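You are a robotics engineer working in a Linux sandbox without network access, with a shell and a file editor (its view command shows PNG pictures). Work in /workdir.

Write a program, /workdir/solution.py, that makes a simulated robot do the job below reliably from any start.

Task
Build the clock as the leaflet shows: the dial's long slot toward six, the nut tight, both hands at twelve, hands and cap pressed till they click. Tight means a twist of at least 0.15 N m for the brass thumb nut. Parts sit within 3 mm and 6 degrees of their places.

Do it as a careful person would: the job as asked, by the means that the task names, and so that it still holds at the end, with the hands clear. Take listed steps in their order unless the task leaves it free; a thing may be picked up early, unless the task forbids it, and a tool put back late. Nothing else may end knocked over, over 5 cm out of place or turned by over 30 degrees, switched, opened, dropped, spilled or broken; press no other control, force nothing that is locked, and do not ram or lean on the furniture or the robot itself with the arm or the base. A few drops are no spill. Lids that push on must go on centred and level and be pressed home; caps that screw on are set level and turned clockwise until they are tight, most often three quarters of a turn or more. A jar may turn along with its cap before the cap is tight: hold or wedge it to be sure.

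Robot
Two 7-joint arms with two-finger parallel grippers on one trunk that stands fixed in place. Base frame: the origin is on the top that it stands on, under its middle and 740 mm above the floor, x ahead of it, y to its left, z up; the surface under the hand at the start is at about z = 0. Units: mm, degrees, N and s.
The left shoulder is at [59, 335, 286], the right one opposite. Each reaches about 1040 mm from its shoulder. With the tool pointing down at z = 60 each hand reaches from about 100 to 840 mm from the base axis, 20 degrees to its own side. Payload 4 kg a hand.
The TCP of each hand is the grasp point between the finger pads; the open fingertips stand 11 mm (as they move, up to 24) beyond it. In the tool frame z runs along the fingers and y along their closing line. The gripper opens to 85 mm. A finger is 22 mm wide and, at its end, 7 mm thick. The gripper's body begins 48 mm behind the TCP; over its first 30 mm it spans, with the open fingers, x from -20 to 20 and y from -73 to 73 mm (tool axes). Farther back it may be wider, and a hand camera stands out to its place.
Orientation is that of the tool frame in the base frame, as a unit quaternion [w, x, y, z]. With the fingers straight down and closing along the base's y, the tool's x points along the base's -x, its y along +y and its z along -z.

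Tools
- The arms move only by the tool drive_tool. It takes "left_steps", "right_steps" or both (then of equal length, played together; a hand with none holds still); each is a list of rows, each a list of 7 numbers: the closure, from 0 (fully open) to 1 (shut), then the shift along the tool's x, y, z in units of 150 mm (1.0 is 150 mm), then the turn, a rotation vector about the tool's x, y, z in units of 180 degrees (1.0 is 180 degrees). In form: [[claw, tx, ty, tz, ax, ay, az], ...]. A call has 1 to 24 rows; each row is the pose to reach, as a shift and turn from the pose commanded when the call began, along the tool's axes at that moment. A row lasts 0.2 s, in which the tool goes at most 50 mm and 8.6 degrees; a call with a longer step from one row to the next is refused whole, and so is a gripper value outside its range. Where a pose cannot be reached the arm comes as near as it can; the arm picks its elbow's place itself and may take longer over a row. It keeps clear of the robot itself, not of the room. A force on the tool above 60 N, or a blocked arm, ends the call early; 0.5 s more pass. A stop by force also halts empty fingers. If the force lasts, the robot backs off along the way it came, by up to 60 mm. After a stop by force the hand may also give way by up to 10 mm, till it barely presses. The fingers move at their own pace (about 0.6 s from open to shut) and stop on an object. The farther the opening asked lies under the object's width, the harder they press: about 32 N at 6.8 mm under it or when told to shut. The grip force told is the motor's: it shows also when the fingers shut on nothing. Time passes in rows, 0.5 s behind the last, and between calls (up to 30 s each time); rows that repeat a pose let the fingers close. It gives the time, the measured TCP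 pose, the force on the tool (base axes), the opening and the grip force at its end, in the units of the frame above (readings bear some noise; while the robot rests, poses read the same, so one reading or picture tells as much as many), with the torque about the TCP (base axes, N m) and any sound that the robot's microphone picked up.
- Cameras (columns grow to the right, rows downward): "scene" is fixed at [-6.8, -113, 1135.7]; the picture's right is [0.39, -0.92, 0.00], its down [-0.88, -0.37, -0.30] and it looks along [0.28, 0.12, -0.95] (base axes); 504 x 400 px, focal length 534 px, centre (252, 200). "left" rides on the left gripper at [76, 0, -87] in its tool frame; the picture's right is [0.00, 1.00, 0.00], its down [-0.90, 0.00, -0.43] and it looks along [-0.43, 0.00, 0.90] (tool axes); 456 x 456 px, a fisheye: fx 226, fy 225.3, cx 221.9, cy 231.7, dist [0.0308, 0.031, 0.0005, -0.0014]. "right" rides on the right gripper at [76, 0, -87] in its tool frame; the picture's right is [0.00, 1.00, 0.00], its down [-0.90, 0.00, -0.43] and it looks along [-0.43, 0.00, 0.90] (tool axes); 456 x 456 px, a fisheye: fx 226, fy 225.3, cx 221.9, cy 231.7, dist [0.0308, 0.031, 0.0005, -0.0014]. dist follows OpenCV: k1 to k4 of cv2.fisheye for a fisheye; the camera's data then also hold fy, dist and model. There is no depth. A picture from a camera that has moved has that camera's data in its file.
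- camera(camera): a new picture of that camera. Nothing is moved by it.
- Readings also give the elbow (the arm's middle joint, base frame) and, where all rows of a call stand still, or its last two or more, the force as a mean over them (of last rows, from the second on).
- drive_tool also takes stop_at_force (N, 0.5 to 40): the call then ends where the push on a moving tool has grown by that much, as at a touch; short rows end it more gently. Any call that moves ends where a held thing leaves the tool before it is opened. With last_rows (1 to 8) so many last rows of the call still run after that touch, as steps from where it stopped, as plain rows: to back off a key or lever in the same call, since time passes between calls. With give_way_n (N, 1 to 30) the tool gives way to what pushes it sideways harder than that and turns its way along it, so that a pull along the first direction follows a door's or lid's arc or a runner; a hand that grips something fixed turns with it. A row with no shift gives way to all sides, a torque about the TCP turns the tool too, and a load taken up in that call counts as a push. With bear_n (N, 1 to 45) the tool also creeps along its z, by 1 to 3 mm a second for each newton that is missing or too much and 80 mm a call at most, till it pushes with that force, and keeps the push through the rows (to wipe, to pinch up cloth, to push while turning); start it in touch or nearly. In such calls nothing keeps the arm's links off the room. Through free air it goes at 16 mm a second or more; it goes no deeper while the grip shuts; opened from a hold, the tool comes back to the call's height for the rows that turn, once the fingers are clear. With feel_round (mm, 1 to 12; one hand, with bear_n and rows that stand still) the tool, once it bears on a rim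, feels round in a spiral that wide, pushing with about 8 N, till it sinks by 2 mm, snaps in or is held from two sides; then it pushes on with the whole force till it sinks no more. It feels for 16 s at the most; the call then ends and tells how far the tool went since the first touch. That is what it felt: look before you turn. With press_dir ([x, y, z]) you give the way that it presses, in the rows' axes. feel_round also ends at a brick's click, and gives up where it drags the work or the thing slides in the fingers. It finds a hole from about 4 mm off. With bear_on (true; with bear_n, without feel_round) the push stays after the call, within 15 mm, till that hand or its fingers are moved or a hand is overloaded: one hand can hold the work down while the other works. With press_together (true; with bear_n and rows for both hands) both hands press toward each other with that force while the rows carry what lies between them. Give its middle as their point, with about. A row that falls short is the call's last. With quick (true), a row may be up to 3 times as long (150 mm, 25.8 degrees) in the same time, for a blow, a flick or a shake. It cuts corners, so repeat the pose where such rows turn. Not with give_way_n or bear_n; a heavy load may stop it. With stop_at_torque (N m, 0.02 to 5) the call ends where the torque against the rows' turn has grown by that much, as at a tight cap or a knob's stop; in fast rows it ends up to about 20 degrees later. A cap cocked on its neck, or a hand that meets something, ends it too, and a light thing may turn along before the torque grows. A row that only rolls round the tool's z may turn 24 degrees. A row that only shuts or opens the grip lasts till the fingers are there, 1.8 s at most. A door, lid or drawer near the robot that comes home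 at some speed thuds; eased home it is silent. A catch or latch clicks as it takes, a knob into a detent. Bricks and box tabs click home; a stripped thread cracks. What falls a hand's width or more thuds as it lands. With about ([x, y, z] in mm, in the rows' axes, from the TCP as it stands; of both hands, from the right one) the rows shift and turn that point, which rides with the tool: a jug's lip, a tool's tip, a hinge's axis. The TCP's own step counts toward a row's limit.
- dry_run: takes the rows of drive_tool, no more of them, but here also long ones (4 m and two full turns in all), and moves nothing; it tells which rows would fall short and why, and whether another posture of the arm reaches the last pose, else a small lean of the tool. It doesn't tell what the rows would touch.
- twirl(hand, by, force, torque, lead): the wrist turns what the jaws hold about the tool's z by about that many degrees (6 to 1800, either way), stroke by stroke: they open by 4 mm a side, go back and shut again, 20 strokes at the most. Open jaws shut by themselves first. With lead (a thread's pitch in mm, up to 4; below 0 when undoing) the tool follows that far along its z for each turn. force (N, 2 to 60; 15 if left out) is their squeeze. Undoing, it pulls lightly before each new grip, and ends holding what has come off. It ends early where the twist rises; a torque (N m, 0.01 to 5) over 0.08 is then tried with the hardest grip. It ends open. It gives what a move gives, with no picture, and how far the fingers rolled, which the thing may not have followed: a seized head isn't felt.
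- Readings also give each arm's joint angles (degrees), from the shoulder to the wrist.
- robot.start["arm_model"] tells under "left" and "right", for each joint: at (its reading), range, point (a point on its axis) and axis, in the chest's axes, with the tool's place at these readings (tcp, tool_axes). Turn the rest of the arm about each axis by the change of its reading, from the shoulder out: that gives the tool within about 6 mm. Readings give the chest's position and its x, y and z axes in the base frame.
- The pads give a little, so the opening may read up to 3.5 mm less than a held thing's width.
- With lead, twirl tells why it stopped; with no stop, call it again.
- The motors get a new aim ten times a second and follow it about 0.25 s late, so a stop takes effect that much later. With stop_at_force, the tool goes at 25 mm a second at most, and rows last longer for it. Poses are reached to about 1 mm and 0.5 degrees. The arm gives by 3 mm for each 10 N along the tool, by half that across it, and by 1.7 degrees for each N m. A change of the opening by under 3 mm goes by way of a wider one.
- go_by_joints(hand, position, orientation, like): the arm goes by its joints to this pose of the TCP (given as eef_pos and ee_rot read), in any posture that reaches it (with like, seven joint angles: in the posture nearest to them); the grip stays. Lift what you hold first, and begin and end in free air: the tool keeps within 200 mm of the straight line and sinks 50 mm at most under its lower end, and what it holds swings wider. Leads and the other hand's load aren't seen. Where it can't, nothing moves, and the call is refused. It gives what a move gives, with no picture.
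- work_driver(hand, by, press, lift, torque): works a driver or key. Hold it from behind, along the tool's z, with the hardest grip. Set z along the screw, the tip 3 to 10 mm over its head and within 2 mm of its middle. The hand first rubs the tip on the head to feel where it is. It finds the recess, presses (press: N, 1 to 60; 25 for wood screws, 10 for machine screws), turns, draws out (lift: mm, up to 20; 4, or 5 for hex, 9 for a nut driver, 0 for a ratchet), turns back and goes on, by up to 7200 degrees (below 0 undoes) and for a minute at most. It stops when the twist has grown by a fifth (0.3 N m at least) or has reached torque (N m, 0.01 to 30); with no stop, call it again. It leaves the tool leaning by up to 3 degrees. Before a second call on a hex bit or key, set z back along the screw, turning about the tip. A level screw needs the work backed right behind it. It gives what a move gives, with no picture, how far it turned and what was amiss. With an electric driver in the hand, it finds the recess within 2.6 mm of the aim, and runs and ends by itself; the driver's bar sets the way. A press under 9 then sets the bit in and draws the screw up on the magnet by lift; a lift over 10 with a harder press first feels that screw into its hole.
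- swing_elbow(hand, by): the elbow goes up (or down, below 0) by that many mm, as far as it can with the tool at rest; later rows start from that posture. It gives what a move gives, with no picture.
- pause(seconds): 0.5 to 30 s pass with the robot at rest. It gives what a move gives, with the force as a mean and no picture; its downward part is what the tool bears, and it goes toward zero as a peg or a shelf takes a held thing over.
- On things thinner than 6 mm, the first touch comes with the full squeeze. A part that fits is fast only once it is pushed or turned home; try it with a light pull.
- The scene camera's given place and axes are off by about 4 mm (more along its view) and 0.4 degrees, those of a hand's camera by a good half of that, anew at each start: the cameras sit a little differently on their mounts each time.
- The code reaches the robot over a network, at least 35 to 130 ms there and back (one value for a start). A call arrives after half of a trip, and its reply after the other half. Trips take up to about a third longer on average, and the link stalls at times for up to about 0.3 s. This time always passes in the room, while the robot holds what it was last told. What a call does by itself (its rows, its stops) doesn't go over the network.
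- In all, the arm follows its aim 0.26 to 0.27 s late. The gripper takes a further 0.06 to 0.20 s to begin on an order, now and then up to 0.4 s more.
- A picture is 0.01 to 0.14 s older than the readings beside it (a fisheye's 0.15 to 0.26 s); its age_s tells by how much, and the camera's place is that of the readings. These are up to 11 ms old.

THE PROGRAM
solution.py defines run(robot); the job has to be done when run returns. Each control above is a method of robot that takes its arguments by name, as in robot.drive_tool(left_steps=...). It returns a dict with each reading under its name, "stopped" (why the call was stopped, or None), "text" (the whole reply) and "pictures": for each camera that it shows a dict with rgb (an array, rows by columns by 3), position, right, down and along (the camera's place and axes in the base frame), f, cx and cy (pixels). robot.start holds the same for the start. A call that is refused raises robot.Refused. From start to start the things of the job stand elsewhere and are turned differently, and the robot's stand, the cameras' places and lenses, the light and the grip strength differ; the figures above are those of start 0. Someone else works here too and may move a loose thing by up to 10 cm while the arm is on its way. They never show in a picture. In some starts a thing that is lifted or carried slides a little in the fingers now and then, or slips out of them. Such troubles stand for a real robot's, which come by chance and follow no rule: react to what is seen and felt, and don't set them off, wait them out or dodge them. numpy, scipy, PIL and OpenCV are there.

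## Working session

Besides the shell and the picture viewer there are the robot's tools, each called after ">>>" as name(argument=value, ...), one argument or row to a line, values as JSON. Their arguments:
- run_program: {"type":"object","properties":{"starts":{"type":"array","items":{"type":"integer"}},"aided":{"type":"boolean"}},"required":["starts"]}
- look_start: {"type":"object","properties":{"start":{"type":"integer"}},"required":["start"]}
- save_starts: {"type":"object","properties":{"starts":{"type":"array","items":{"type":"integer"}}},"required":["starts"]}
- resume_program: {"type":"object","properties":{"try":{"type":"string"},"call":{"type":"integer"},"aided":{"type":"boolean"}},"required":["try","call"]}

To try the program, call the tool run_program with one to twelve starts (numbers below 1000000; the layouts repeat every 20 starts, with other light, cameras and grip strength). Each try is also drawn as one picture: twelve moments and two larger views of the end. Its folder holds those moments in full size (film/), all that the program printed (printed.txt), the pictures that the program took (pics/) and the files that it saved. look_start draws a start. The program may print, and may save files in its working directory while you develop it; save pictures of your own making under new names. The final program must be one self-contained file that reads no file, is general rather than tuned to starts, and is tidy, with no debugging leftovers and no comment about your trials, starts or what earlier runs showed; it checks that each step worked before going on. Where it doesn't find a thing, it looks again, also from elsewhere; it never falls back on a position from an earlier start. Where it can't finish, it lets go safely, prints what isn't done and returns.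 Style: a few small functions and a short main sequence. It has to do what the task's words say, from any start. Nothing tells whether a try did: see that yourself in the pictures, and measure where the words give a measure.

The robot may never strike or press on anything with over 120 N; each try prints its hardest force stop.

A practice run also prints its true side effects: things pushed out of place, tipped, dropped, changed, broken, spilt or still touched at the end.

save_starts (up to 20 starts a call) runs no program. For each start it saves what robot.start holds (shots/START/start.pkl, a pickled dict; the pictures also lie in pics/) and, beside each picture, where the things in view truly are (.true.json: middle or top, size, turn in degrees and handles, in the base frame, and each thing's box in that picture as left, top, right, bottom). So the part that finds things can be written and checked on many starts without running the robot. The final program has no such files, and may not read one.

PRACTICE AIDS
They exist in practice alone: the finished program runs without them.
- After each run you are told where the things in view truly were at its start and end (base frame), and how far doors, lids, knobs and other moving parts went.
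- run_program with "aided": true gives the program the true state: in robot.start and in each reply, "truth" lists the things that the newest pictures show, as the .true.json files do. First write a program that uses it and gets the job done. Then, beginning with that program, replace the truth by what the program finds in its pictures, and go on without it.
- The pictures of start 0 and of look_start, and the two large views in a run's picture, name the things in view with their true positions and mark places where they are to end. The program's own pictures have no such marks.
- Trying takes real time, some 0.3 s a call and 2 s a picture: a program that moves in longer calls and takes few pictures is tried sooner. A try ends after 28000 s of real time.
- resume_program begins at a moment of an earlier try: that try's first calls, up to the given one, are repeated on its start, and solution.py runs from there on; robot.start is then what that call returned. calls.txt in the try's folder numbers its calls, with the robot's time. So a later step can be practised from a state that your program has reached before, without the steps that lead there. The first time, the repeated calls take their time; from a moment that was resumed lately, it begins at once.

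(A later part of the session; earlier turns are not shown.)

```bash
cd /workdir && cat src/a_geo.py src/b_arm.py
```

```text
"""Builds the sand dollar clock: dial, nut, twelve beads, hour hand, minute hand, cap.

Lengths are in mm, angles in degrees, forces in N.  A pose is a 4 x 4 matrix in the base frame.
"""
import itertools
from dataclasses import dataclass
from functools import cache, cached_property

import cv2
import numpy as np
from scipy import ndimage
from scipy.sparse.csgraph import dijkstra
from scipy.spatial.transform import Rotation

X, Y, Z = np.eye(3)


class Trouble(Exception):
    """A step did not work."""


# ---------------------------------------------------------------- geometry

def norm(v):
    return np.linalg.norm(v, axis=-1)


def unit(v):
    return v / np.maximum(norm(v), 1e-9)[..., None]


def wrap(angle, period=360):
    return (angle + period / 2) % period - period / 2


def heading(angle):
    """Level unit vectors at these angles from the x axis."""
    a = np.radians(angle)
    return np.stack([np.cos(a), np.sin(a), np.zeros_like(a)], -1)


def bearing(v):
    return np.degrees(np.arctan2(v[..., 1], v[..., 0]))


def angle_between(a, b):
    return np.degrees(np.arccos(np.clip(np.sum(unit(a) * unit(b), -1), -1, 1)))


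def pose(shift=(0, 0, 0), turn=(0, 0, 0)):
    """The pose with this origin and this rotation vector."""
    m = np.eye(4)
    m[:3, :3] = Rotation.from_rotvec(np.array(turn, float), degrees=True).as_matrix()
    m[:3, 3] = shift
    return m


def turn_of(m):
    return Rotation.from_matrix(m[..., :3, :3]).as_rotvec(degrees=True)


def inverse(m):
    return np.linalg.inv(m)


def apply(m, points):
    return points @ np.swapaxes(m[..., :3, :3], -1, -2) + (m[..., None, :3, 3] if m.ndim > 2 else m[:3, 3])


def shifted(m, by):
    m = m.copy()
    m[..., :3, 3] += by
    return m


def pointing(yaw, lean=0.0, toward=0.0):
    """A tool that points down, its camera facing along yaw, its wrist leaning toward a bearing."""
    return pose(turn=lean * heading(toward + 90)) @ pose(turn=yaw * Z) @ pose(turn=180 * Y)


def aimed(attitude, target, at=(0, 0, 0)):
    """The tool pose with this attitude that has the target at the point `at` of the tool frame."""
    m = attitude.copy()
    m[..., :3, 3] = target - attitude[..., :3, :3] @ np.array(at, float)
    return m


def circle(radius, z=0.0, count=24):
    return radius * heading(np.arange(count) * 360 / count) + z * Z


def grid(*axes):
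    return np.stack(np.meshgrid(*axes, indexing='ij'), -1).reshape(-1, len(axes)).astype(float)


# ---------------------------------------------------------------- pictures

def colour_gains(picture):
    """Factors that undo a hand camera's colour cast, found from the gripper's dark body in its picture."""
    body = np.mean(picture['rgb'][-66:-16, 130:320], (0, 1))
    return np.array([1.08, 1.02, 0.9]) * body.mean() / body


class View:
    """A hand camera's picture.  `mount` is that camera's correction, shared by all its pictures."""

    def __init__(self, picture, gains, mount, tool, width):
        rgb = np.asarray(picture['rgb'], np.float32)
        unclipped = 1 - (rgb.min(-1, keepdims=True) / 255) ** 8
        self.rgb = np.minimum(rgb * gains ** unclipped, 255).astype(np.float32)
        self.given = pose(picture['position'])
        self.given[:3, :3] = np.array([picture['right'], picture['down'], picture['along']]).T
        self.focal = np.array([picture['f'], picture['fy']])
        self.centre = np.array([picture['cx'], picture['cy']])
        self.dist = np.array(picture['dist'])
        self.mount, self.tool, self.width = mount, tool, width

    @property
    def frame(self):
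        return self.given @ pose(self.mount[:3], self.mount[3:])

    @property
    def origin(self):
        return self.frame[:3, 3]

    def stretch(self, theta):
        return 1 + np.polyval([*self.dist[::-1], 0], theta ** 2)

    def project(self, points):
        frame = self.frame
        v = (points - frame[:3, 3]) @ frame[:3, :3]
        off = np.maximum(norm(v[..., :2]), 1e-9)
        theta = np.arctan2(off, v[..., 2])
        return self.centre + self.focal * v[..., :2] * (theta * self.stretch(theta) / off)[..., None]

    def rays(self, pixels):
        v = (pixels - self.centre) / self.focal
        theta = norm(v)
        for _ in range(10):
            theta = norm(v) / self.stretch(theta)
        return np.concatenate([unit(v) * np.sin(theta)[..., None], np.cos(theta)[..., None]], -1) @ self.frame[:3, :3].T

    def shows(self, pixels):
        """Which of these pixels lie in the picture and are not taken up by the hand itself."""
        column, row = np.moveaxis(np.round(pixels).astype(int), -1, 0)
        height, width = self.free.shape
        return self.free[np.clip(row, 0, height - 1), np.clip(column, 0, width - 1)] > 0

    @cached_property
    def free(self):
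        free = np.zeros(self.rgb.shape[:2], np.uint8)
        cv2.circle(free, tuple(int(c) for c in self.centre), 250, 1, -1)
        free[:3] = free[-3:] = free[:, :3] = free[:, -3:] = 0
        for block in hand_blocks(self.width):
            self.blank(free, apply(self.tool, block))
        return free

    def blank(self, mask, points):
        """Clears the part of a mask that a convex body takes up."""
        cv2.fillConvexPoly(mask, cv2.convexHull(self.project(points).round().astype(np.int32)), 0)

    def hit(self, pixels, z):
        """Where these pixels' rays meet the level plane at height z."""
        rays, origin = self.rays(pixels), self.origin
        return origin + rays * ((z - origin[2]) / np.minimum(rays[..., 2], -1e-3))[..., None]


def sample(image, pixels):
    """The image's values between its pixels."""
    flat = pixels.reshape(-1, 2).astype(np.float32)
    padded = np.resize(flat, (-(-len(flat) // 1024), 1024, 2))
    values = cv2.remap(image.astype(np.float32), padded, None, cv2.INTER_CUBIC, borderMode=cv2.BORDER_REPLICATE)
    return values.reshape(-1, *image.shape[2:])[:len(flat)].reshape(pixels.shape[:-1] + image.shape[2:])


# ---------------------------------------------------------------- the arms

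UPPER_ARM, FOREARM, WRIST_TO_TCP = 420.8, 314.3, 309.5
CAMERA = np.array([76.0, 0.0, -87.0])
SWIVELS = np.arange(-75, 76, 12.5)


def tip_reach(width):
    """How far the fingertips stand beyond the TCP at this opening."""
    return np.sqrt(57.15 ** 2 - (width / 2 - 6) ** 2) - 32.85


def hand_blocks(width):
    """Corners, in the tool frame, of blocks that cover what the hand's camera sees of the hand."""
    tip, gap = tip_reach(width), width / 2
    half = [grid([-12, 12], [gap - 1, gap + 11], [tip + 1, tip - 38]),
            np.vstack([grid([-15, 15], [gap - 1, gap + 23], [tip - 39]), grid([-21, 21], [0, gap + 36], [tip - 85])]),
            grid([-21, 21], [30, 78], [-45, -90]), grid([-21, 40], [0, 50], [-66, -95])]
    return half + [block * [1, -1, 1] for block in half]


def zyz(m):
    """The Euler angles of rotation matrices."""
    return np.degrees(np.stack([np.arctan2(m[..., 1, 2], m[..., 0, 2]), np.arccos(np.clip(m[..., 2, 2], -1, 1)),
                                np.arctan2(m[..., 2, 1], -m[..., 2, 0])], -1))


class Arm:
    """One arm with its gripper and camera.  `shared` holds the robot's latest reply and all sounds so far."""

    def __init__(self, robot, name, shared):
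        self.robot, self.name, self.shared = robot, name, shared
        model = robot.start['arm_model'][name]
        self.side = 1 if name == 'left' else -1
        self.limit = np.array(model['range'])
        self.shoulder = np.array(robot.start['chest position']) + [*model['point'][0][:2], 0]
        self.signs = np.array([-1, 1, 1, 1, 1, 1, 1]) * np.where(np.arange(7) % 2, 1, self.side)
        self.gains, self.mount = colour_gains(robot.start['pictures'][name]), np.zeros(6)
        self.claw = 0.0
        self.aim = self.tool
        self.held = None

    def read(self, key):
        return np.array(self.shared['reply'][f'{self.name}_{key}'], float)

    @property
    def tool(self):
        m = pose(self.read('eef_pos'))
        m[:3, :3] = Rotation.from_quat(np.roll(self.read('ee_rot'), -1)).as_matrix()
        return m

    @property
    def width(self):
        return float(self.read('gripper_width'))

    @property
    def is_parked(self):
        return self.side * self.tool[1, 3] > 500

    def call(self, control, **arguments):
        reply = self.shared['reply'] = getattr(self.robot, control)(**arguments)
        self.shared['sounds'] += f" {reply.get('heard') or ''}"
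        if reply.get('heard') or reply['stopped']: print('     ~', control, reply.get('heard'), str(reply['stopped'])[:70])  # DEBUG
        return reply

    def postures(self, tools):
        """Joint angles (poses, postures, 7) for tool poses, and each posture's room to its limits."""
        wrist = (tools[:, :3, 3] - WRIST_TO_TCP * tools[:, :3, 2] - self.shoulder)[:, None]
        span = np.clip(norm(wrist), 150, 734)[..., None]
        along = (UPPER_ARM ** 2 - FOREARM ** 2 + span ** 2) / (2 * span)
        side = unit(np.cross(Z, wrist))
        swing = heading(SWIVELS)
        outward = swing[:, :1] * np.cross(unit(wrist), side) + swing[:, 1:2] * side
        elbow = along * unit(wrist) + np.sqrt(np.maximum(UPPER_ARM ** 2 - along ** 2, 1)) * outward
        upper, fore = unit(elbow), unit(wrist - elbow)
        hinge = unit(np.cross(upper, fore))
        first = zyz(np.stack([np.cross(hinge, upper), hinge, upper], -1))
        last = zyz(np.stack([np.cross(hinge, fore), hinge, fore], -2) @ (tools[:, None, :3, :3] * [-1, -1, 1]))
        q = np.concatenate([first, angle_between(upper, fore)[..., None], last], -1) * self.signs
        room = np.minimum(q - self.limit[:, 0], self.limit[:, 1] - q)
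        room[..., 3] = np.minimum(room[..., 3] * 2, q[..., 3] - 18)
        return q, np.minimum(room.min(-1), elbow[..., 2] / 4)

    def tools_at(self, joints):
        """The tool poses at these joint angles."""
        m = np.tile(pose(self.shoulder), (len(joints), 1, 1))
        for i, length in enumerate([0, UPPER_ARM, 0, FOREARM, 0, WRIST_TO_TCP, 0]):
            turn = np.outer(joints[:, i] * self.signs[i], Y if i % 2 else Z)
            m[:, :3, :3] = m[:, :3, :3] @ Rotation.from_rotvec(turn, degrees=True).as_matrix()
            m[:, :3, 3] += length * m[:, :3, 2]
        return m @ pose(turn=180 * Z)

    def rows(self, goal, pace=40.0, count=1):
        """Rows of drive_tool along the straight line to a pose, at most `pace` long each."""
        change = inverse(self.aim) @ goal
        shift, turn = change[:3, 3], turn_of(change)
        count = int(np.ceil(max(count, norm(shift) / pace, norm(turn) / 7)))
        return [[self.claw, *(shift * k / count / 150), *(turn * k / count / 180)] for k in range(1, count + 1)]

    def drive(self, rows, **options):
        return drive({self: rows}, **options)

    def line(self, goal, pace=40.0, **options):
        """Moves straight to a pose; tells whether something stopped the hand."""
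        return move({self: goal}, pace, **options)

    def miss(self, goal):
        """How far the tool is from a pose; a degree counts as a mm."""
        change = inverse(self.tool) @ goal
        return max(norm(change[:3, 3]), norm(turn_of(change)))

    def open(self, width):
        self.claw = float(np.clip(1 - width / 85, 0, 1))
        self.drive([[self.claw, 0, 0, 0, 0, 0, 0]])

    def roll(self, by, rise=0.0):
        """Turns the tool about its own axis, after drawing it back along that axis."""
        if rise:
            self.line(self.aim @ pose(-rise * Z))
        count = int(abs(by) // 23) + 1
        self.drive([[self.claw, 0, 0, 0, 0, 0, by * k / count / 180] for k in range(1, count + 1)])

    def look(self):
        picture = self.robot.camera(camera=self.name)['pictures'][self.name]
        return View(picture, self.gains, self.mount, self.tool, self.width)

    def swing(self, goal, joints):
        quaternion = np.roll(Rotation.from_matrix(goal[:3, :3]).as_quat(), 1)
        self.call('go_by_joints', hand=self.name, position=goal[:3, 3].tolist(),
                  orientation=quaternion.tolist(), like=joints.tolist())
        self.aim = goal if self.miss(goal) < 2.5 else self.tool


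def drive(rows, **options):
    """Plays rows for one hand or both, and keeps track of the poses that are then commanded."""
    steps = {f'{arm.name}_steps': np.array(rows[arm], float).tolist() for arm in rows}
    reply = next(iter(rows)).call('drive_tool', **steps, **options)
    for arm in rows:
        path = np.vstack([np.zeros(6), np.array(rows[arm])[:, 1:]]) * np.repeat([150, 180], 3)
        if reply['stopped']:
            path = ndimage.zoom(path, (20, 1), order=1)
            change = inverse(arm.aim) @ arm.tool
            path = path[:norm(path - [*change[:3, 3], *turn_of(change)]).argmin() + 1]
        arm.aim = arm.aim @ pose(path[-1, :3], path[-1, 3:])
        astray = arm.miss(arm.aim) > 4 + norm(arm.read('contact_force')) / 2
        if astray or 'now the measured one' in str(reply['stopped']) or 'bear_n' in options:
            arm.aim = arm.tool
    return reply


def move(goals, pace=40.0, **options):
    """Moves hands straight to their poses, in step; tells whether something stopped them."""
    for _ in range(4):
        count = max(len(arm.rows(goals[arm], pace)) for arm in goals)
        stopped = drive({arm: arm.rows(goals[arm], pace, count)[:24] for arm in goals}, **options)['stopped']
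        if stopped or count <= 24:
            break
    return bool(stopped)
```

```bash
cd /workdir && cat src/c_plan.py src/d_see.py
```

```text
# ---------------------------------------------------------------- keeping clear

def solid(centre, top, half=(0, 0), radius=0.0, yaw=0.0, bottom=-1000.0):
    """An upright prism: a rectangle with these half sizes, grown by a radius."""
    return [centre[0], centre[1], half[0], half[1], radius, yaw, bottom, top]


MAST = [solid((0, 0), 90, radius=49), solid((-20, 0), 112, (90, 22), 6, bottom=84), solid((-60, 0), 700, (60, 0), 28)]
ROBOT_SOLIDS = MAST + [body for y in (330, -330) for body in (
    solid((60, y), 150, radius=48), solid((30, y), 105, (17, 30)), solid((60, y), 340, radius=62, bottom=140))]


def distance_to(solids, points):
    """Each point's distance to the nearest solid; below zero inside."""
    nearest = np.full(points.shape[:-1], np.inf)
    for x, y, half_x, half_y, radius, yaw, bottom, top in solids:
        c, s, _ = heading(yaw)
        dx, dy = points[..., 0] - x, points[..., 1] - y
        u, v = np.abs(c * dx + s * dy) - half_x, np.abs(c * dy - s * dx) - half_y
        aside = np.hypot(np.maximum(u, 0), np.maximum(v, 0)) + np.minimum(np.maximum(u, v), 0) - radius
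        above = np.maximum(points[..., 2] - top, bottom - points[..., 2])
        outside = np.hypot(np.maximum(aside, 0), np.maximum(above, 0))
        nearest = np.minimum(nearest, outside + np.minimum(np.maximum(aside, above), 0))
    return nearest


def hand_spheres(width):
    """Spheres (x, y, z, radius) in the tool frame that outline fingers, linkage, camera and wrist."""
    tip, gap = tip_reach(width), width / 2
    half = np.vstack([grid([-11, 0, 11], [gap, gap + 7], [tip], [0]),
                      grid([-10, 10], [gap + 1, gap + 7], [tip - 11, tip - 24], [1.5]),
                      grid([-7, 7], [gap + 8], [tip - 43], [10]),
                      grid([-7, 7], [gap + 20], [tip - 60], [13]),
                      grid([0], [44 + gap / 4], [-58, -80], [22]),
                      grid([62], [28], [-160], [28])])
    return np.vstack([half, half * [1, -1, 1, 1], grid([0], [0], [-90, -130, -180, -240, -310], [48]),
                      [[*CAMERA, 14], [84, 0, -103, 26], [50, 0, -120, 25]]])


def clearance(tools, width, solids, floor=25.0):
    """How far the hand stays from the solids that rise over a floor; below zero where it meets that floor."""
    spheres = hand_spheres(width).astype(np.float32)
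    centres = apply(tools.astype(np.float32), spheres[:, :3])
    room = (distance_to([s for s in solids if s[-1] > floor + 0.5], centres) - spheres[:, 3]).min(-1)
    return np.where((centres[..., 2] - spheres[:, 3]).min(-1) > floor + 0.3, room, -1)


def crowding(tools, width, solids, floor):
    """The cost of the lack of room about these poses."""
    room = clearance(tools, width, solids, floor)
    return np.where(room > 0.3, np.maximum(10 - room, 0) / 2, np.inf)


def lean_of(tools):
    return angle_between(tools[..., :3, 2], -Z)


def posture_costs(arm, routes, travel=1 / 40):
    """Joint angles at the start of each route (a few poses linked by straight lines) and their cost."""
    count, length = routes.shape[:2]
    joints, room = arm.postures(routes.reshape(-1, 4, 4))
    joints, room = joints.reshape(count, length, -1, 7), room.reshape(count, length, -1).min(1)
    jump = np.abs(joints - joints[:, :1]).max((1, 3))
    cost = (np.maximum(28 - room, 0) / 5 + np.abs(SWIVELS) / 40 + np.maximum(jump - 30, 0) / 15
            + np.maximum(15 - np.abs(joints[..., 5]).min(1), 0) / 5
            + np.abs(joints[:, 0] - arm.read('joint angles')).max(-1) * travel)
    return joints[:, 0], np.where((room > 7) & (jump < 90), cost, np.inf)


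def from_above(tools, height=45):
    """Routes that come straight down to these poses."""
    return np.stack([shifted(tools, height * Z), tools], -3)


def effort(arm, routes):
    return posture_costs(arm, routes.reshape(-1, *routes.shape[-3:]), 0)[1].min(1).reshape(routes.shape[:-3])


LOOSE_THINGS = solid((0, 0), 32, radius=2000)
CHANCE = np.random.default_rng(0)


def keeps_clear(arm, way, ends, solids):
    """Whether a way keeps well off the solids; near the two ends it may come as close as they do."""
    things = [body for body in solids if body not in ROBOT_SOLIDS] + [LOOSE_THINGS]
    for bodies, margin in ((ROBOT_SOLIDS, 5), (things, 25)):
        room = clearance(np.concatenate([ends, way]), arm.width, bodies, -100)
        wanted = np.minimum(*(min(room[k], 2 * room[k]) + norm((way - ends[k])[:, :3, 3]) / 8 for k in (0, 1)))
        if np.any(room[2:] < np.minimum(wanted - 2, margin)):
            return False
    return True


def stations(arm, ends, angles):
    """The two ends of a way and poses at which it might turn, with the joint angles at each."""
    shares = np.r_[0, 0, 1, 1, CHANCE.uniform(-0.3, 1.3, 90).clip(0, 1)][:, None]
    blend = angles[0] + shares * (angles[1] - angles[0])
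    poses = arm.tools_at(blend)
    poses[:4] = shifted(ends[[0, 0, 1, 1]], np.outer([50, 130, 50, 130], Z))
    poses[4:, :3, 3] = ends[0, :3, 3] + shares[4:] * (ends[1] - ends[0])[:3, 3] + CHANCE.normal(0, 80, (90, 3))
    poses[4:, 0, 3] = np.minimum(poses[4:, 0, 3], 380)
    poses[4::2, 0, 3] = CHANCE.uniform(180, 380, 45)
    poses[4:, 2, 3] = CHANCE.uniform(110, 260, 90)
    options, room = arm.postures(poses)
    nearest = range(len(poses)), (np.abs(options - blend[:, None]).sum(-1) + 500 * (room < 3)).argmin(1)
    usable = room[nearest] > 3
    return np.concatenate([ends, poses[usable]]), np.concatenate([angles, options[nearest][usable]])


def find_way(arm, ends, angles, solids):
    """The stations of a short way by the joints that keeps clear, neither straying nor sagging; None if there is none."""
    poses, angles = stations(arm, ends, angles)
    shares = np.linspace(0, 1, 21)[:, None]

    @cache
    def is_free(a):
        return keeps_clear(arm, poses[a:a + 1], ends, solids)

    @cache
    def is_open(a, b):
        way = arm.tools_at(angles[a] + shares * (angles[b] - angles[a]))
        points = way[:, :3, 3]
        return (norm(points - points[0] - shares * (points[-1] - points[0])).max() < 150
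                and points[[0, -1], 2].min() - points[:, 2].min() < 25 and keeps_clear(arm, way, ends, solids))

    lengths = norm(angles[:, None] - angles) + 40
    for _ in range(600):
        following, path = dijkstra(lengths, indices=1, return_predecessors=True)[1], [0]
        while path[-1] not in (1, -9999):
            path.append(following[path[-1]])
        if path[-1] != 1:
            break
        closed = next(((k, slice(None)) for k in path[1:-1] if not is_free(k)), None)
        closed = closed or next((leg for leg in itertools.pairwise(path) if not is_open(*leg)), None)
        if closed is None:
            return [(poses[k], angles[k]) for k in path[1:]]
        lengths[closed] = lengths[closed[::-1]] = 0
    return None


def swing_to(arm, goal, joints, solids):
    """Takes the hand to a pose, straight or by a way that is clear; tells whether it got there."""
    ends, now = np.array([arm.tool, goal]), arm.read('joint angles')
    change = inverse(arm.tool) @ goal
    straight = np.array([arm.tool @ pose(change[:3, 3] * t, turn_of(change) * t) for t in np.linspace(0, 1, 25)])
    if np.abs(joints - now).max() < 35 and keeps_clear(arm, straight, ends, solids):
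        arm.line(goal)
    else:
        way = find_way(arm, ends, np.array([now, joints]), solids)
        if way is None or len(way) > 3: print("   legs", way and len(way), arm.name, ends[:, :3, 3].round().tolist())  # DEBUG
        try:
            for station in way or []:
                arm.swing(*station)
        except arm.robot.Refused as why:
            print("REFUSED", arm.name, why, arm.read('joint angles').round(), station[1].round(), station[0][:3, 3])  # DEBUG
            return False
    return arm.miss(goal) < 5


def go(arm, routes, costs, solids):
    """Takes the hand to the start of the cheapest route that it can follow; returns that route's index."""
    routes = np.array(routes)
    routes = routes[:, None] if routes.ndim == 3 else routes
    costs = np.array(np.broadcast_to(costs, len(routes)), float)
    for _ in range(8):
        usable = np.flatnonzero(np.isfinite(costs))
        if not len(usable):
            break
        joints, effort = posture_costs(arm, routes[usable])
        total = effort + costs[usable, None]
        i, j = np.unravel_index(total.argmin(), total.shape)
        if not np.isfinite(total[i, j]):
            break
        chosen = usable[i]
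        if swing_to(arm, routes[chosen, 0], joints[i, j], solids):
            return chosen
        costs += 8 * np.exp(-norm(turn_of(inverse(routes[chosen, 0]) @ routes[:, 0])) / 40)
    raise Trouble(f'the {arm.name} hand cannot get there')


LEANS = [(0, 0)] + list(itertools.product((12, 24, 36, 48), range(0, 360, 30)))
ATTITUDES = np.array([pointing(yaw, *lean) for yaw in range(0, 360, 20) for lean in LEANS])


CLOSE = grid([60, 15], [-65, 65], [60, 100])


def look_at(arm, target, solids, places=CLOSE, others=(), across=None):
    """A picture with the target at one of these places of the tool frame.

    It is taken from another side than the `others`, and square to the axis `across`.
    """
    tools = np.concatenate([aimed(ATTITUDES, target, at) for at in places])
    sights = apply(tools, CAMERA[None])[:, 0] - target
    costs = lean_of(tools) / 5 + norm(sights) / 15
    if across is not None:
        costs += np.abs(angle_between(sights, across) - 90)
    for view in others:
        costs += np.maximum(50 - angle_between(sights, view.origin - target), 0) / 3
    go(arm, tools, np.where(clearance(tools, arm.width, solids) > 10, costs, np.inf), solids)
    return arm.look()


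def park(arm, solids):
    """Takes a hand out of the other one's way."""
    spot = np.array([300, 600 * arm.side, 270])
    if norm(arm.tool[:3, 3] - spot) > 40:
        tools = aimed(ATTITUDES, spot)
        go(arm, tools, lean_of(tools) / 3, solids)


def look_around(arm, target, solids):
    """Six pictures from above a point, between which the wrist turns through nearly a full circle."""
    tools = aimed(ATTITUDES, target, (0, 0, 125))
    go(arm, tools, np.where(clearance(tools, arm.width, solids) > 12, lean_of(tools) / 3, np.inf), solids)
    views = []
    way = 1 if arm.read('joint angles')[6] < 0 else -1
    for k, joint in enumerate(way * np.linspace(-150, 150, 6)):
        arm.roll((joint - arm.read('joint angles')[6]) * arm.side, -30 * (k == 3))
        views.append(arm.look())
    return views


# ---------------------------------------------------------------- fitting outlines to pictures

BRIGHT, RED, BLUE, LOCAL = (1 / 3, 1 / 3, 1 / 3), (1, 0, 0), (0, 0, 1), (0, 0, 0)


def plan_view(view, centre, half, step, slope=np.eye(4)):
    """Points of a square grid, their colours in the picture, and which of them it shows."""
    ticks = np.arange(-half, half + step / 2, step)
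    points = centre + apply(slope, grid(ticks, ticks, [0])).reshape(len(ticks), len(ticks), 3)
    pixels = view.project(points)
    return points, sample(view.rgb, pixels).clip(0, 255), view.shows(pixels)


def find_edges(view, points, tangents, mix, reach):
    """Near these points of an outline, the pixels where a mix of colours rises most steeply outward.

    The mix LOCAL stands for the difference between the colours outside and inside.
    """
    pixels = view.project(points)
    normals = unit((view.project(points + 0.1 * tangents) - pixels)[:, ::-1] * [-1, 1])
    steps = np.arange(-reach - 1, reach + 1.1, 0.25)
    colours = sample(view.rgb, pixels[:, None] + steps[:, None] * normals[:, None])
    mix = np.where(mix.any(1)[:, None], mix, unit(colours[:, -4:].mean(1) - colours[:, :4].mean(1)))
    slope = ndimage.gaussian_filter1d(np.sum(colours * mix[:, None], -1), 2, order=1)[:, 4:-4]
    peak = slope.argmax(1)
    inside = np.clip(peak, 1, slope.shape[1] - 2)
    a, b, c = (slope[np.arange(len(peak)), inside + k] for k in (-1, 0, 1))
    offset = steps[inside + 4] + 0.125 * (a - c) / np.minimum(a - 2 * b + c, -1e-6)
    shown = view.shows(pixels - 2 * normals) & view.shows(pixels + 2 * normals)
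    return pixels + offset[:, None] * normals, normals, shown & (peak == inside) & (b > 0.6), shown


def fit_pose(views, outline, start, spread, frame=None, reaches=(4, 3, 2, 1.5)):
    """Moves a thing until outline(view, pose), given in the thing's own frame, lies on the pictures' edges.

    `spread` tells how far it may shift and turn along the axes of `frame`; six more numbers let the
    camera's mount change too.  Returns the pose and the share of the outline in view that has an edge.
    """
    frame = start if frame is None else frame
    mount, values = views[0].mount.copy(), np.zeros(len(spread))
    stiffness = np.diag(1 / np.array(spread, float) ** 2)

    def place(trial):
        if len(trial) > 6:
            views[0].mount[:] = mount + trial[6:]
        return frame @ pose(trial[:3], trial[3:6]) @ inverse(frame) @ start

    for reach in reaches:
        now, found, shown = place(values), [], 0
        for view in views:
            points, tangents, mix = outline(view, now)
            pixels, normals, good, seen = find_edges(view, apply(now, points), tangents @ now[:3, :3].T, mix, reach)
            found.append((view, points[good], pixels[good], normals[good]))
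            shown += seen.sum()

        def misses(trial):
            at = place(trial)
            return np.concatenate([np.sum((v.project(apply(at, p)) - u) * n, -1) for v, p, u, n in found])

        for _ in range(4):
            miss = misses(values)
            slope = np.array([(misses(values + step) - miss) * 1e3 for step in np.eye(len(values)) / 1e3])
            weighted = slope / (1 + (4 * miss / reach) ** 2)
            values -= np.linalg.solve(weighted @ slope.T + stiffness, weighted @ miss + stiffness @ values)
    return place(values), np.sum(np.abs(misses(values)) < 0.8) / max(shown, 20)


def rings(centres, radius, mix, count):
    """The outline of level circles."""
    spokes = circle(1, 0, count)
    points = (np.reshape(centres, (-1, 1, 3)) + radius * spokes).reshape(-1, 3)
    return points, np.resize(np.cross(Z, spokes), points.shape), np.resize(mix, points.shape)


def joined(*outlines):
    return [np.vstack(part) for part in zip(*outlines)]


def sight(eye, target):
    """Axes right, down and along of a straight look at a target."""
    along = unit(target - eye)
    right = unit(np.cross(along, [0.6, 0.8, 0.05]))
    return np.array([right, np.cross(along, right), along])


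def silhouette(pieces, view, at, mix, spacing=1.0):
    """The outline of a body made of convex pieces, as this picture shows it at this pose."""
    eye = apply(inverse(at), view.origin)
    axes = sight(eye, pieces[0].mean(0))

    def flat(points):
        v = (points - eye) @ axes.T
        return (100 * v[:, :2] / v[:, 2:]).astype(np.float32)

    loops = [piece[cv2.convexHull(flat(piece), clockwise=True, returnPoints=False)[:, 0]] for piece in pieces]
    outlines = []
    for loop in loops:
        closed = np.vstack([loop, loop[:1]])
        way = np.append(0, np.cumsum(norm(np.diff(flat(closed), axis=0))))
        stops = np.arange(0, way[-1], spacing * 100 / norm(eye))
        points = np.stack([np.interp(stops, way, column) for column in closed.T], -1)
        tangents = unit(np.diff(closed, axis=0))[np.searchsorted(way, stops, 'right') - 1]
        free = np.array([all(cv2.pointPolygonTest(flat(other), tuple(map(float, p)), True) < -0.5
                             for other in loops if other is not loop) for p in flat(points)])
        outlines.append((points[free], tangents[free], np.tile(mix, (free.sum(), 1))))
    return joined(*outlines)
```

```bash
cd /workdir && cat src/e_parts.py src/f_back.py
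```

```text
# ---------------------------------------------------------------- the small parts

def shares(rgb):
    """Red, green and blue as shares of their sum."""
    return np.moveaxis((rgb + 5) / (rgb.sum(-1, keepdims=True) + 15), -1, 0)


def is_green(rgb):
    r, g, b = shares(rgb)
    return (g - np.maximum(r, b) > 0.045) & (b - r < 0.08)


def is_blue(rgb):
    r, g, b = shares(rgb)
    return b - np.maximum(r, g) > 0.15


def is_red(rgb):
    r, g, b = shares(rgb)
    return (r - 2 * g + b > 0.1) & (r - b > 0.12)


def is_brass(rgb):
    r, g, b = shares(rgb)
    return (g - b > 0.185) & (r > g - 0.02) & (r - 2 * g + b < 0.03)


def is_black(rgb):
    r, g, b = shares(rgb)
    grey = rgb.mean(-1).astype(np.uint8)
    return (grey < 0.58 * cv2.medianBlur(grey, len(grey) // 10 * 2 + 1)) & (np.abs(r - b) < 0.1)


def lathed(*profile, count=24):
    return np.vstack([circle(radius, z, count) for radius, z in profile])


def pointer(root, widest, length):
    """A clock hand: its hub, and its blade along x."""
    edge = np.array([[5, root, 0], [0.7 * length, widest, 0], [length, 0.1, 0]])
    blade = np.vstack([edge, edge * [1, -1, 1]])
    return [lathed((8, 0), (8, 6.4)), np.vstack([blade, blade + 1.3 * Z])]


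@dataclass(eq=False)
class Kind:
    """A kind of part.  Its frame lies in the middle of its foot, with z up along its axis.

    `tips` is the height over its foot at which the fingertips end when they hold it.
    """
    name: str
    coloured: object
    pieces: list
    tips: float
    bore: float = 0.0
    mix: tuple = LOCAL

    def __post_init__(self):
        self.points = np.vstack(self.pieces)
        self.radius, self.height = self.pieces[0][:, 0].max(), self.pieces[0][:, 2].max()
        self.has_blade = len(self.pieces) > 1
        self.middle = self.height / 2 * Z
        self.centre = self.middle + self.has_blade * self.points[:, 0].max() / 3 * X
        self.span = norm(self.points - self.centre).max()

    def outline(self, view, at):
        parts = [silhouette(self.pieces, view, at, self.mix)]
        eye = unit(apply(inverse(at), view.origin) - self.middle)
        if self.bore and abs(eye[2]) > 0.3:
            face = (eye[2] > 0) * self.height * Z
            points, tangents, mix = rings(face, self.bore, BRIGHT, 16)
            parts.append((points, tangents * np.sign(eye[2]), mix))
        return joined(*parts)


BEAD = [lathed((8, 0), (8.8, 0.8), (8.8, 14.5), (8.1, 16.4), (6.3, 18), (3.3, 18.9))]
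ORANGE = Kind('orange bead', is_red, BEAD, 7.5, mix=(-0.6, 0.8, -0.2))
BLUE_BEAD = Kind('blue bead', is_blue, BEAD, 7.5)
GREEN = Kind('green bead', is_green, BEAD, 7.5, mix=(0.6, -0.8, 0.2))
NUMERALS = [ORANGE if hour == 0 else GREEN if hour % 3 else BLUE_BEAD for hour in range(12)]
NUT = Kind('nut', is_brass, [lathed((11.6, 0), (11.6, 9))], 1.5, 4.25)
CAP = Kind('cap', is_brass, [lathed((6.9, 0), (6.9, 9.1), (4, 11.8))], 2)
HOUR = Kind('hour hand', is_black, pointer(3.4, 5.1, 50), 1, 2.9)
MINUTE = Kind('minute hand', is_red, pointer(2.3, 3.5, 72), 1, 1.65)
CELL = 0.7


def tilt_of(poses):
    return angle_between(poses[..., :3, 2], Z)


def turned(*angles):
    """Attitudes for all combinations of these turns about z, y and x."""
    angles = grid(*angles)
    poses = np.tile(np.eye(4), (len(angles), 1, 1))
    poses[:, :3, :3] = Rotation.from_euler('ZYX', angles, degrees=True).as_matrix()
    return poses


SPINS = turned(np.arange(0, 360, 15), [0], [0])


def leaning_attitudes(kind, yaw):
    """The ways in which a part may lean or lie; a blade points roughly along yaw."""
    if kind.has_blade:
        return turned(yaw + np.add.outer([0, 180], np.arange(-10, 11, 5)).ravel(), [-14, 0, 14], [-80, -40, 0, 40, 80, 180])
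    return turned(np.arange(0, 360, 15), [20, 35, 50, 70, 90] if kind is NUT else [25, 60, 90, 180], [0])


def edge_field(image, faint):
    """Two channels that give the doubled direction of edges; all but faint edges count alike."""
    along, across = (np.atleast_3d(ndimage.gaussian_filter(image, 1, order, axes=(0, 1))) for order in ((1, 0), (0, 1)))
    a, b, mixed = (along ** 2).sum(-1), (across ** 2).sum(-1), (along * across).sum(-1)
    return np.dstack([a - b, 2 * mixed]) / (a + b + faint ** 2)[..., None]


def cast(eye, points, centre):
    """The cells of a plan view about a centre in which an eye sees these points."""
    return (eye + (points - eye) * (centre[2] - eye[2]) / (points[:, 2:] - eye[2]) - centre)[:, :2] / CELL


def template(kind, eye, at, centre):
    """Weights for a plan view's edges and colour that add up to 1 where it shows the part."""
    half = int(kind.span * 1.25 / CELL) + 5
    shape = np.zeros((2 * half + 1,) * 2, np.uint8)
    for piece in kind.pieces:
        corners = (16 * (cast(eye, apply(at, piece), centre)[:, ::-1] + half)).astype(np.int32)
        cv2.fillConvexPoly(shape, cv2.convexHull(corners), 255, cv2.LINE_AA, 4)
    shape = shape.astype(np.float32) / 255
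    edges = edge_field(shape, 0.3)
    border = cv2.dilate(shape, np.ones((7, 7))) - shape
    return np.dstack([0.7 * edges / norm(edges).sum(), 0.3 * (shape / shape.sum() - border / border.sum())])


def match(kind, views, near, attitudes, reach, rise=10):
    """For each attitude, the pose near a point at which the part matches the pictures best, and how well."""
    poses = aimed(attitudes, near, kind.centre)
    shifts = grid(*[np.arange(-reach, reach + 0.1)] * 2, np.arange(-rise, rise + 1, 2))
    scores = np.zeros((len(poses), len(shifts)), np.float32)
    for view in views:
        cells = cast(view.origin, near + shifts, near).round().astype(int)
        margin = np.abs(cells).max()
        _, rgb, shown = plan_view(view, near, (margin + int(kind.span * 1.25 / CELL) + 5) * CELL, CELL)
        field = (np.dstack([edge_field(rgb, 3), kind.coloured(rgb)]) * shown[..., None]).astype(np.float32)
        for score, at in zip(scores, poses):
            response = cv2.matchTemplate(field, template(kind, view.origin, at, near).astype(np.float32), cv2.TM_CCORR)
            score += response[tuple((cells + margin).T)] / len(views)
    return shifted(poses, shifts[scores.argmax(1)]), scores.max(1)


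def refine(kind, views, guess, rise=3.0, tipping=0.01):
    spread = (3, 3, rise, tipping, tipping, 10 if kind.has_blade else 0.01)
    return fit_pose(views, kind.outline, guess, spread, guess @ pose(kind.middle), (2.5, 2, 1.5, 1.5))


def upright_attitudes(kind):
    return turned(np.arange(0, 360 if kind.has_blade else 1, 3), [0], [0])


def oddness(kind, tilt):
    """How unlikely a part is to rest at this tilt."""
    if kind.has_blade or kind is NUT or abs(tilt - 90) < 12:
        return 0.1
    return 0.2 if kind is CAP and tilt > 168 else 0.35


def measure(kind, views, near, reach=20):
    """A part's pose from close pictures; None if they don't show it near that point."""
    poses, scores = match(kind, views, near, upright_attitudes(kind), reach)
    if scores.max() < 0.36:
        return None
    guess = poses[scores.argmax()]
    best, share = refine(kind, views, guess)
    best_score = share + scores.max()
    DEBUG.append((0, round(share, 2), round(float(scores.max()), 2)))  # DEBUG
    if share < 0.88:
        poses, scores = match(kind, views, apply(guess, kind.centre), leaning_attitudes(kind, bearing(guess[:3, 0])), 14)
        for _ in range(3):
            guess = poses[scores.argmax()]
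            at, share = refine(kind, views, guess, tipping=10)
            score = share + scores.max() - oddness(kind, tilt_of(at))
            DEBUG.append((round(float(tilt_of(at))), round(share, 2), round(float(scores.max()), 2)))  # DEBUG
            if score > best_score:
                best, best_score = at, score
            scores[angle_between(poses[:, :3, 2], guess[:3, 2]) < 30] = 0
    return best if best_score > 1.1 else None


def measure_held(kind, view, grip):
    """A held part's pose in the tool frame, starting from what it was, and the share of its outline seen there."""
    guess = view.tool @ grip
    turns = turned(np.arange(-24, 25, 2) if kind.has_blade else [0], [0], [0])
    poses, scores = match(kind, [view], apply(guess, kind.centre), guess @ turns, 12 if kind.has_blade else 5, 0)
    guess = poses[scores.argmax()]
    ray = unit(apply(guess, kind.middle) - view.origin)
    guess = shifted(guess, ray * (apply(view.tool @ grip, kind.middle) - apply(guess, kind.middle))[2] / ray[2])
    spread = (2, 1, 0.2, 0.01, 0.01, 10 if kind.has_blade else 0.01)
    at, share = fit_pose([view], kind.outline, guess, spread, aimed(view.tool, apply(guess, kind.middle)), (2.5, 2, 1.5, 1.5))
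    return inverse(view.tool) @ at, share
DEBUG = []  # DEBUG


# ---------------------------------------------------------------- the back and the dial

BACK_TOP, BACK_RADIUS, HUB_TOP = 22.0, 124.0, 34.0
SOCKET_RING, SOCKET_RADIUS, SOCKET_FLOOR = 100.0, 9.45, 15.7
SOCKETS = SOCKET_RING * heading(-30.0 * np.arange(12))
FLAT = (10, 10, 0.01, 0.001, 0.001, 10)


def level(x, y, yaw, z=0.0):
    return pose((x, y, z), yaw * Z)


def warmth(rgb):
    """About 0 for the table, 0.13 for pine, 0.27 for oak and 0.4 for brass."""
    r, _, b = shares(rgb)
    return r - b


def ring_mean(values, shown, step, inner, outer):
    """Around each cell, the mean of the shown values between two radii."""
    ticks = np.arange(-np.ceil(outer / step), np.ceil(outer / step) + 1) * step
    radius = np.hypot(*np.meshgrid(ticks, ticks))
    kernel = ((radius >= inner) & (radius <= outer)).astype(np.float32)
    total, count = (cv2.filter2D(v.astype(np.float32), -1, kernel / kernel.sum(), borderType=cv2.BORDER_CONSTANT)
                    for v in (values * shown, shown))
    return total / np.maximum(count, 0.45)


def back_outline(view, at, filled=()):
    """The back's rim and sockets.  Its x axis points to twelve; `filled` lists the hours that have a bead."""
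    empty = np.setdiff1d(np.arange(12), filled)
    above = np.maximum(BEAD[0] + SOCKET_FLOOR * Z, (-99, -99, BACK_TOP))
    beads = [silhouette([above + SOCKETS[hour]], view, at, NUMERALS[hour].mix, 5) for hour in filled]
    return joined(rings(BACK_TOP * Z, BACK_RADIUS, BLUE, 90),
                  rings(SOCKETS[empty] + BACK_TOP * Z, SOCKET_RADIUS, BRIGHT, 16), *beads)


def spot_back(view):
    """The rough pose of the oak back, up to a turn of whole hours; None if the picture lacks it."""
    points, rgb, shown = plan_view(view, view.origin * [1, 1, 0] + BACK_TOP * Z, 380, 2.5)
    oak = np.clip(warmth(rgb) / 0.22, 0, 1) * ~is_red(rgb)
    score = ring_mean(oak, shown, 2.5, 100, 122) - ring_mean(oak, shown, 2.5, 127, 140)
    score += np.minimum(score, 0.5) + ring_mean(oak, shown, 2.5, 80, 122) - 1
    centre = points[np.unravel_index(score.argmax(), score.shape)]
    if score.max() < 0.4:
        return None
    turns = np.arange(0, 360, 1.5)
    pixels = view.project(centre + SOCKET_RING * heading(turns)[:, None] + circle(5, 0, 6))
    colour = np.log(sample(view.rgb, pixels).clip(0) + 20).mean(1)
    shown = view.shows(pixels).all(1)
    dark = norm(colour - np.percentile(colour[shown], [70, 50, 50], axis=0).diagonal())
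    wave = np.sum((dark - dark[shown].mean()) * shown * np.exp(12j * np.radians(turns)))
    return level(*centre[:2], np.degrees(np.angle(wave)) / 12)


def turned_to_twelve(views, back):
    """The back's pose turned by whole hours so that its x axis points to the brass hanger."""
    patch = grid(np.arange(128, 148, 3), np.arange(-10, 11, 4), [1])
    options = [back @ level(0, 0, 30 * hour) for hour in range(12)]
    brass = np.zeros(12)
    for view in views:
        pixels = view.project(apply(np.array(options), patch))
        shown = view.shows(pixels) & (norm(view.hit(pixels, BACK_TOP)[..., :2] - back[:2, 3]) > BACK_RADIUS + 3)
        brass += np.sum(is_brass(sample(view.rgb, pixels).clip(0)) & shown, 1) / np.maximum(shown.sum(1), 10)
    order = np.argsort(brass)
    return options[order[-1]], (brass[order[-1]] - brass[order[-2]]) / len(views)


DIAL_RADIUS, DIAL_THICKNESS, DIAL_TOP = 75.0, 4.0, 38.0
DISC = lathed((DIAL_RADIUS, 0), (DIAL_RADIUS, DIAL_THICKNESS), count=120)


def oval(angle, middle, length, width):
    """The outline of a mark on the dial that lies along a spoke."""
    spokes, at = circle(1, 0, 12), level(0, 0, angle, DIAL_THICKNESS)
    tangents = unit(np.cross(Z, spokes) * [length, width, 0]) @ at[:3, :3].T
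    return apply(at, middle * X + spokes * [length, width, 0]), tangents, np.resize(RED, spokes.shape)


MARKS = [oval(180, 34.5, 9.2, 1.9)] + [oval(side * angle, *size) for side in (1, -1) for angle, *size in
                                       ((15.6, 47.2, 3, 3), (68, 48.5, 5.7, 1.7), (144, 46.3, 5.7, 1.7))]


def dial_outline(view, at):
    """The dial's rim and marks.  Its x axis points away from the long slot."""
    return joined(rings(DIAL_THICKNESS * Z, DIAL_RADIUS - 0.3, LOCAL, 90), *MARKS)


def is_teal(rgb):
    r, g, b = shares(rgb)
    return np.minimum(g, b) - r > 0.06


def dial_turn(views, at):
    """The dial's pose turned about its axis so that its marks lie on dark places."""
    options = at @ turned(range(360), [0], [0])
    points, tangents, _ = joined(*MARKS)
    outward = np.cross(tangents, Z)
    contrast = np.zeros(len(options))
    for view in views:
        inner, outer = (view.project(apply(options, points + step * outward)) for step in (-1.5, 3))
        rise = np.log(sample(view.rgb[..., 0], outer).clip(20) / sample(view.rgb[..., 0], inner).clip(20))
        contrast += np.mean(rise.clip(-0.3, 0.3) * view.shows(inner) * view.shows(outer), 1)
    return options[contrast.argmax()]


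def spot_dial(views, near, half, step, slopes=(np.eye(4),)):
    """The rough pose, up to a turn about its axis, at which the pictures best show the dial's teal border."""
    best, found = 0.6, None
    for z, slope in itertools.product(range(4, 60, 12), slopes):
        score = 0
        for view in views:
            points, rgb, shown = plan_view(view, near * [1, 1, 0] + z * Z, half, step, slope)
            teal = is_teal(rgb)
            score += np.maximum(sum(sign * ring_mean(teal, shown, step, *radii)
                                    for sign, *radii in ((1, 64, 74), (-1, 78, 90), (-1, 0, 55))), 0)
        if score.max() > best:
            best, found = score.max(), aimed(slope, points[np.unravel_index(score.argmax(), score.shape)], DIAL_THICKNESS * Z)
    print('   spot', None if found is None else (found[:3, 3], tilt_of(found).round()), round(best, 2))  # DEBUG
    return found


def measure_dial(views, near):
    """The pose of the dial, which may lean, from close pictures; None if they don't show it."""
    slopes = [np.eye(4)] + [pose(turn=tilt * way) for tilt in (12, 24) for way in circle(1, 0, 8)]
    at = spot_dial(views, near, 150, 3, slopes)
    if at is None:
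        return None
    at, _ = fit_pose(views, lambda *_: rings(DIAL_THICKNESS * Z, DIAL_RADIUS - 0.3, RED, 90), at, (10, 10, 10, 8, 8, 0.01),
                     reaches=(8, 6, 4, 2))
    at, share = fit_pose(views, dial_outline, dial_turn(views, at), (5, 5, 5, 3, 3, 10))
    print('   dial', at[:3, 3], bearing(at[:3, 0]).round(1), tilt_of(at).round(1), round(share, 2))  # DEBUG
    if tilt_of(at) < 2.5:
        at, share = fit_pose(views, dial_outline, level(*at[:2, 3], bearing(at[:3, 0]), at[2, 3]), (5, 5, 5, 0.001, 0.001, 5))
    return at if share > 0.45 else None


def sight_back(views, filled):
    """Where one of these pictures shows the back best; None if none does."""
    fits = [fit_pose([view], lambda *at: back_outline(*at, filled), guess, (10, 10, 10, 1, 1, 10), reaches=(6, 4, 2, 1.5))
            for view in views for guess in [spot_back(view)] if guess is not None]
    at, share = max(fits, key=lambda fit: fit[1], default=(None, 0))
    return level(*at[:2, 3], bearing(at[:3, 0])) if share > 0.5 else None
```

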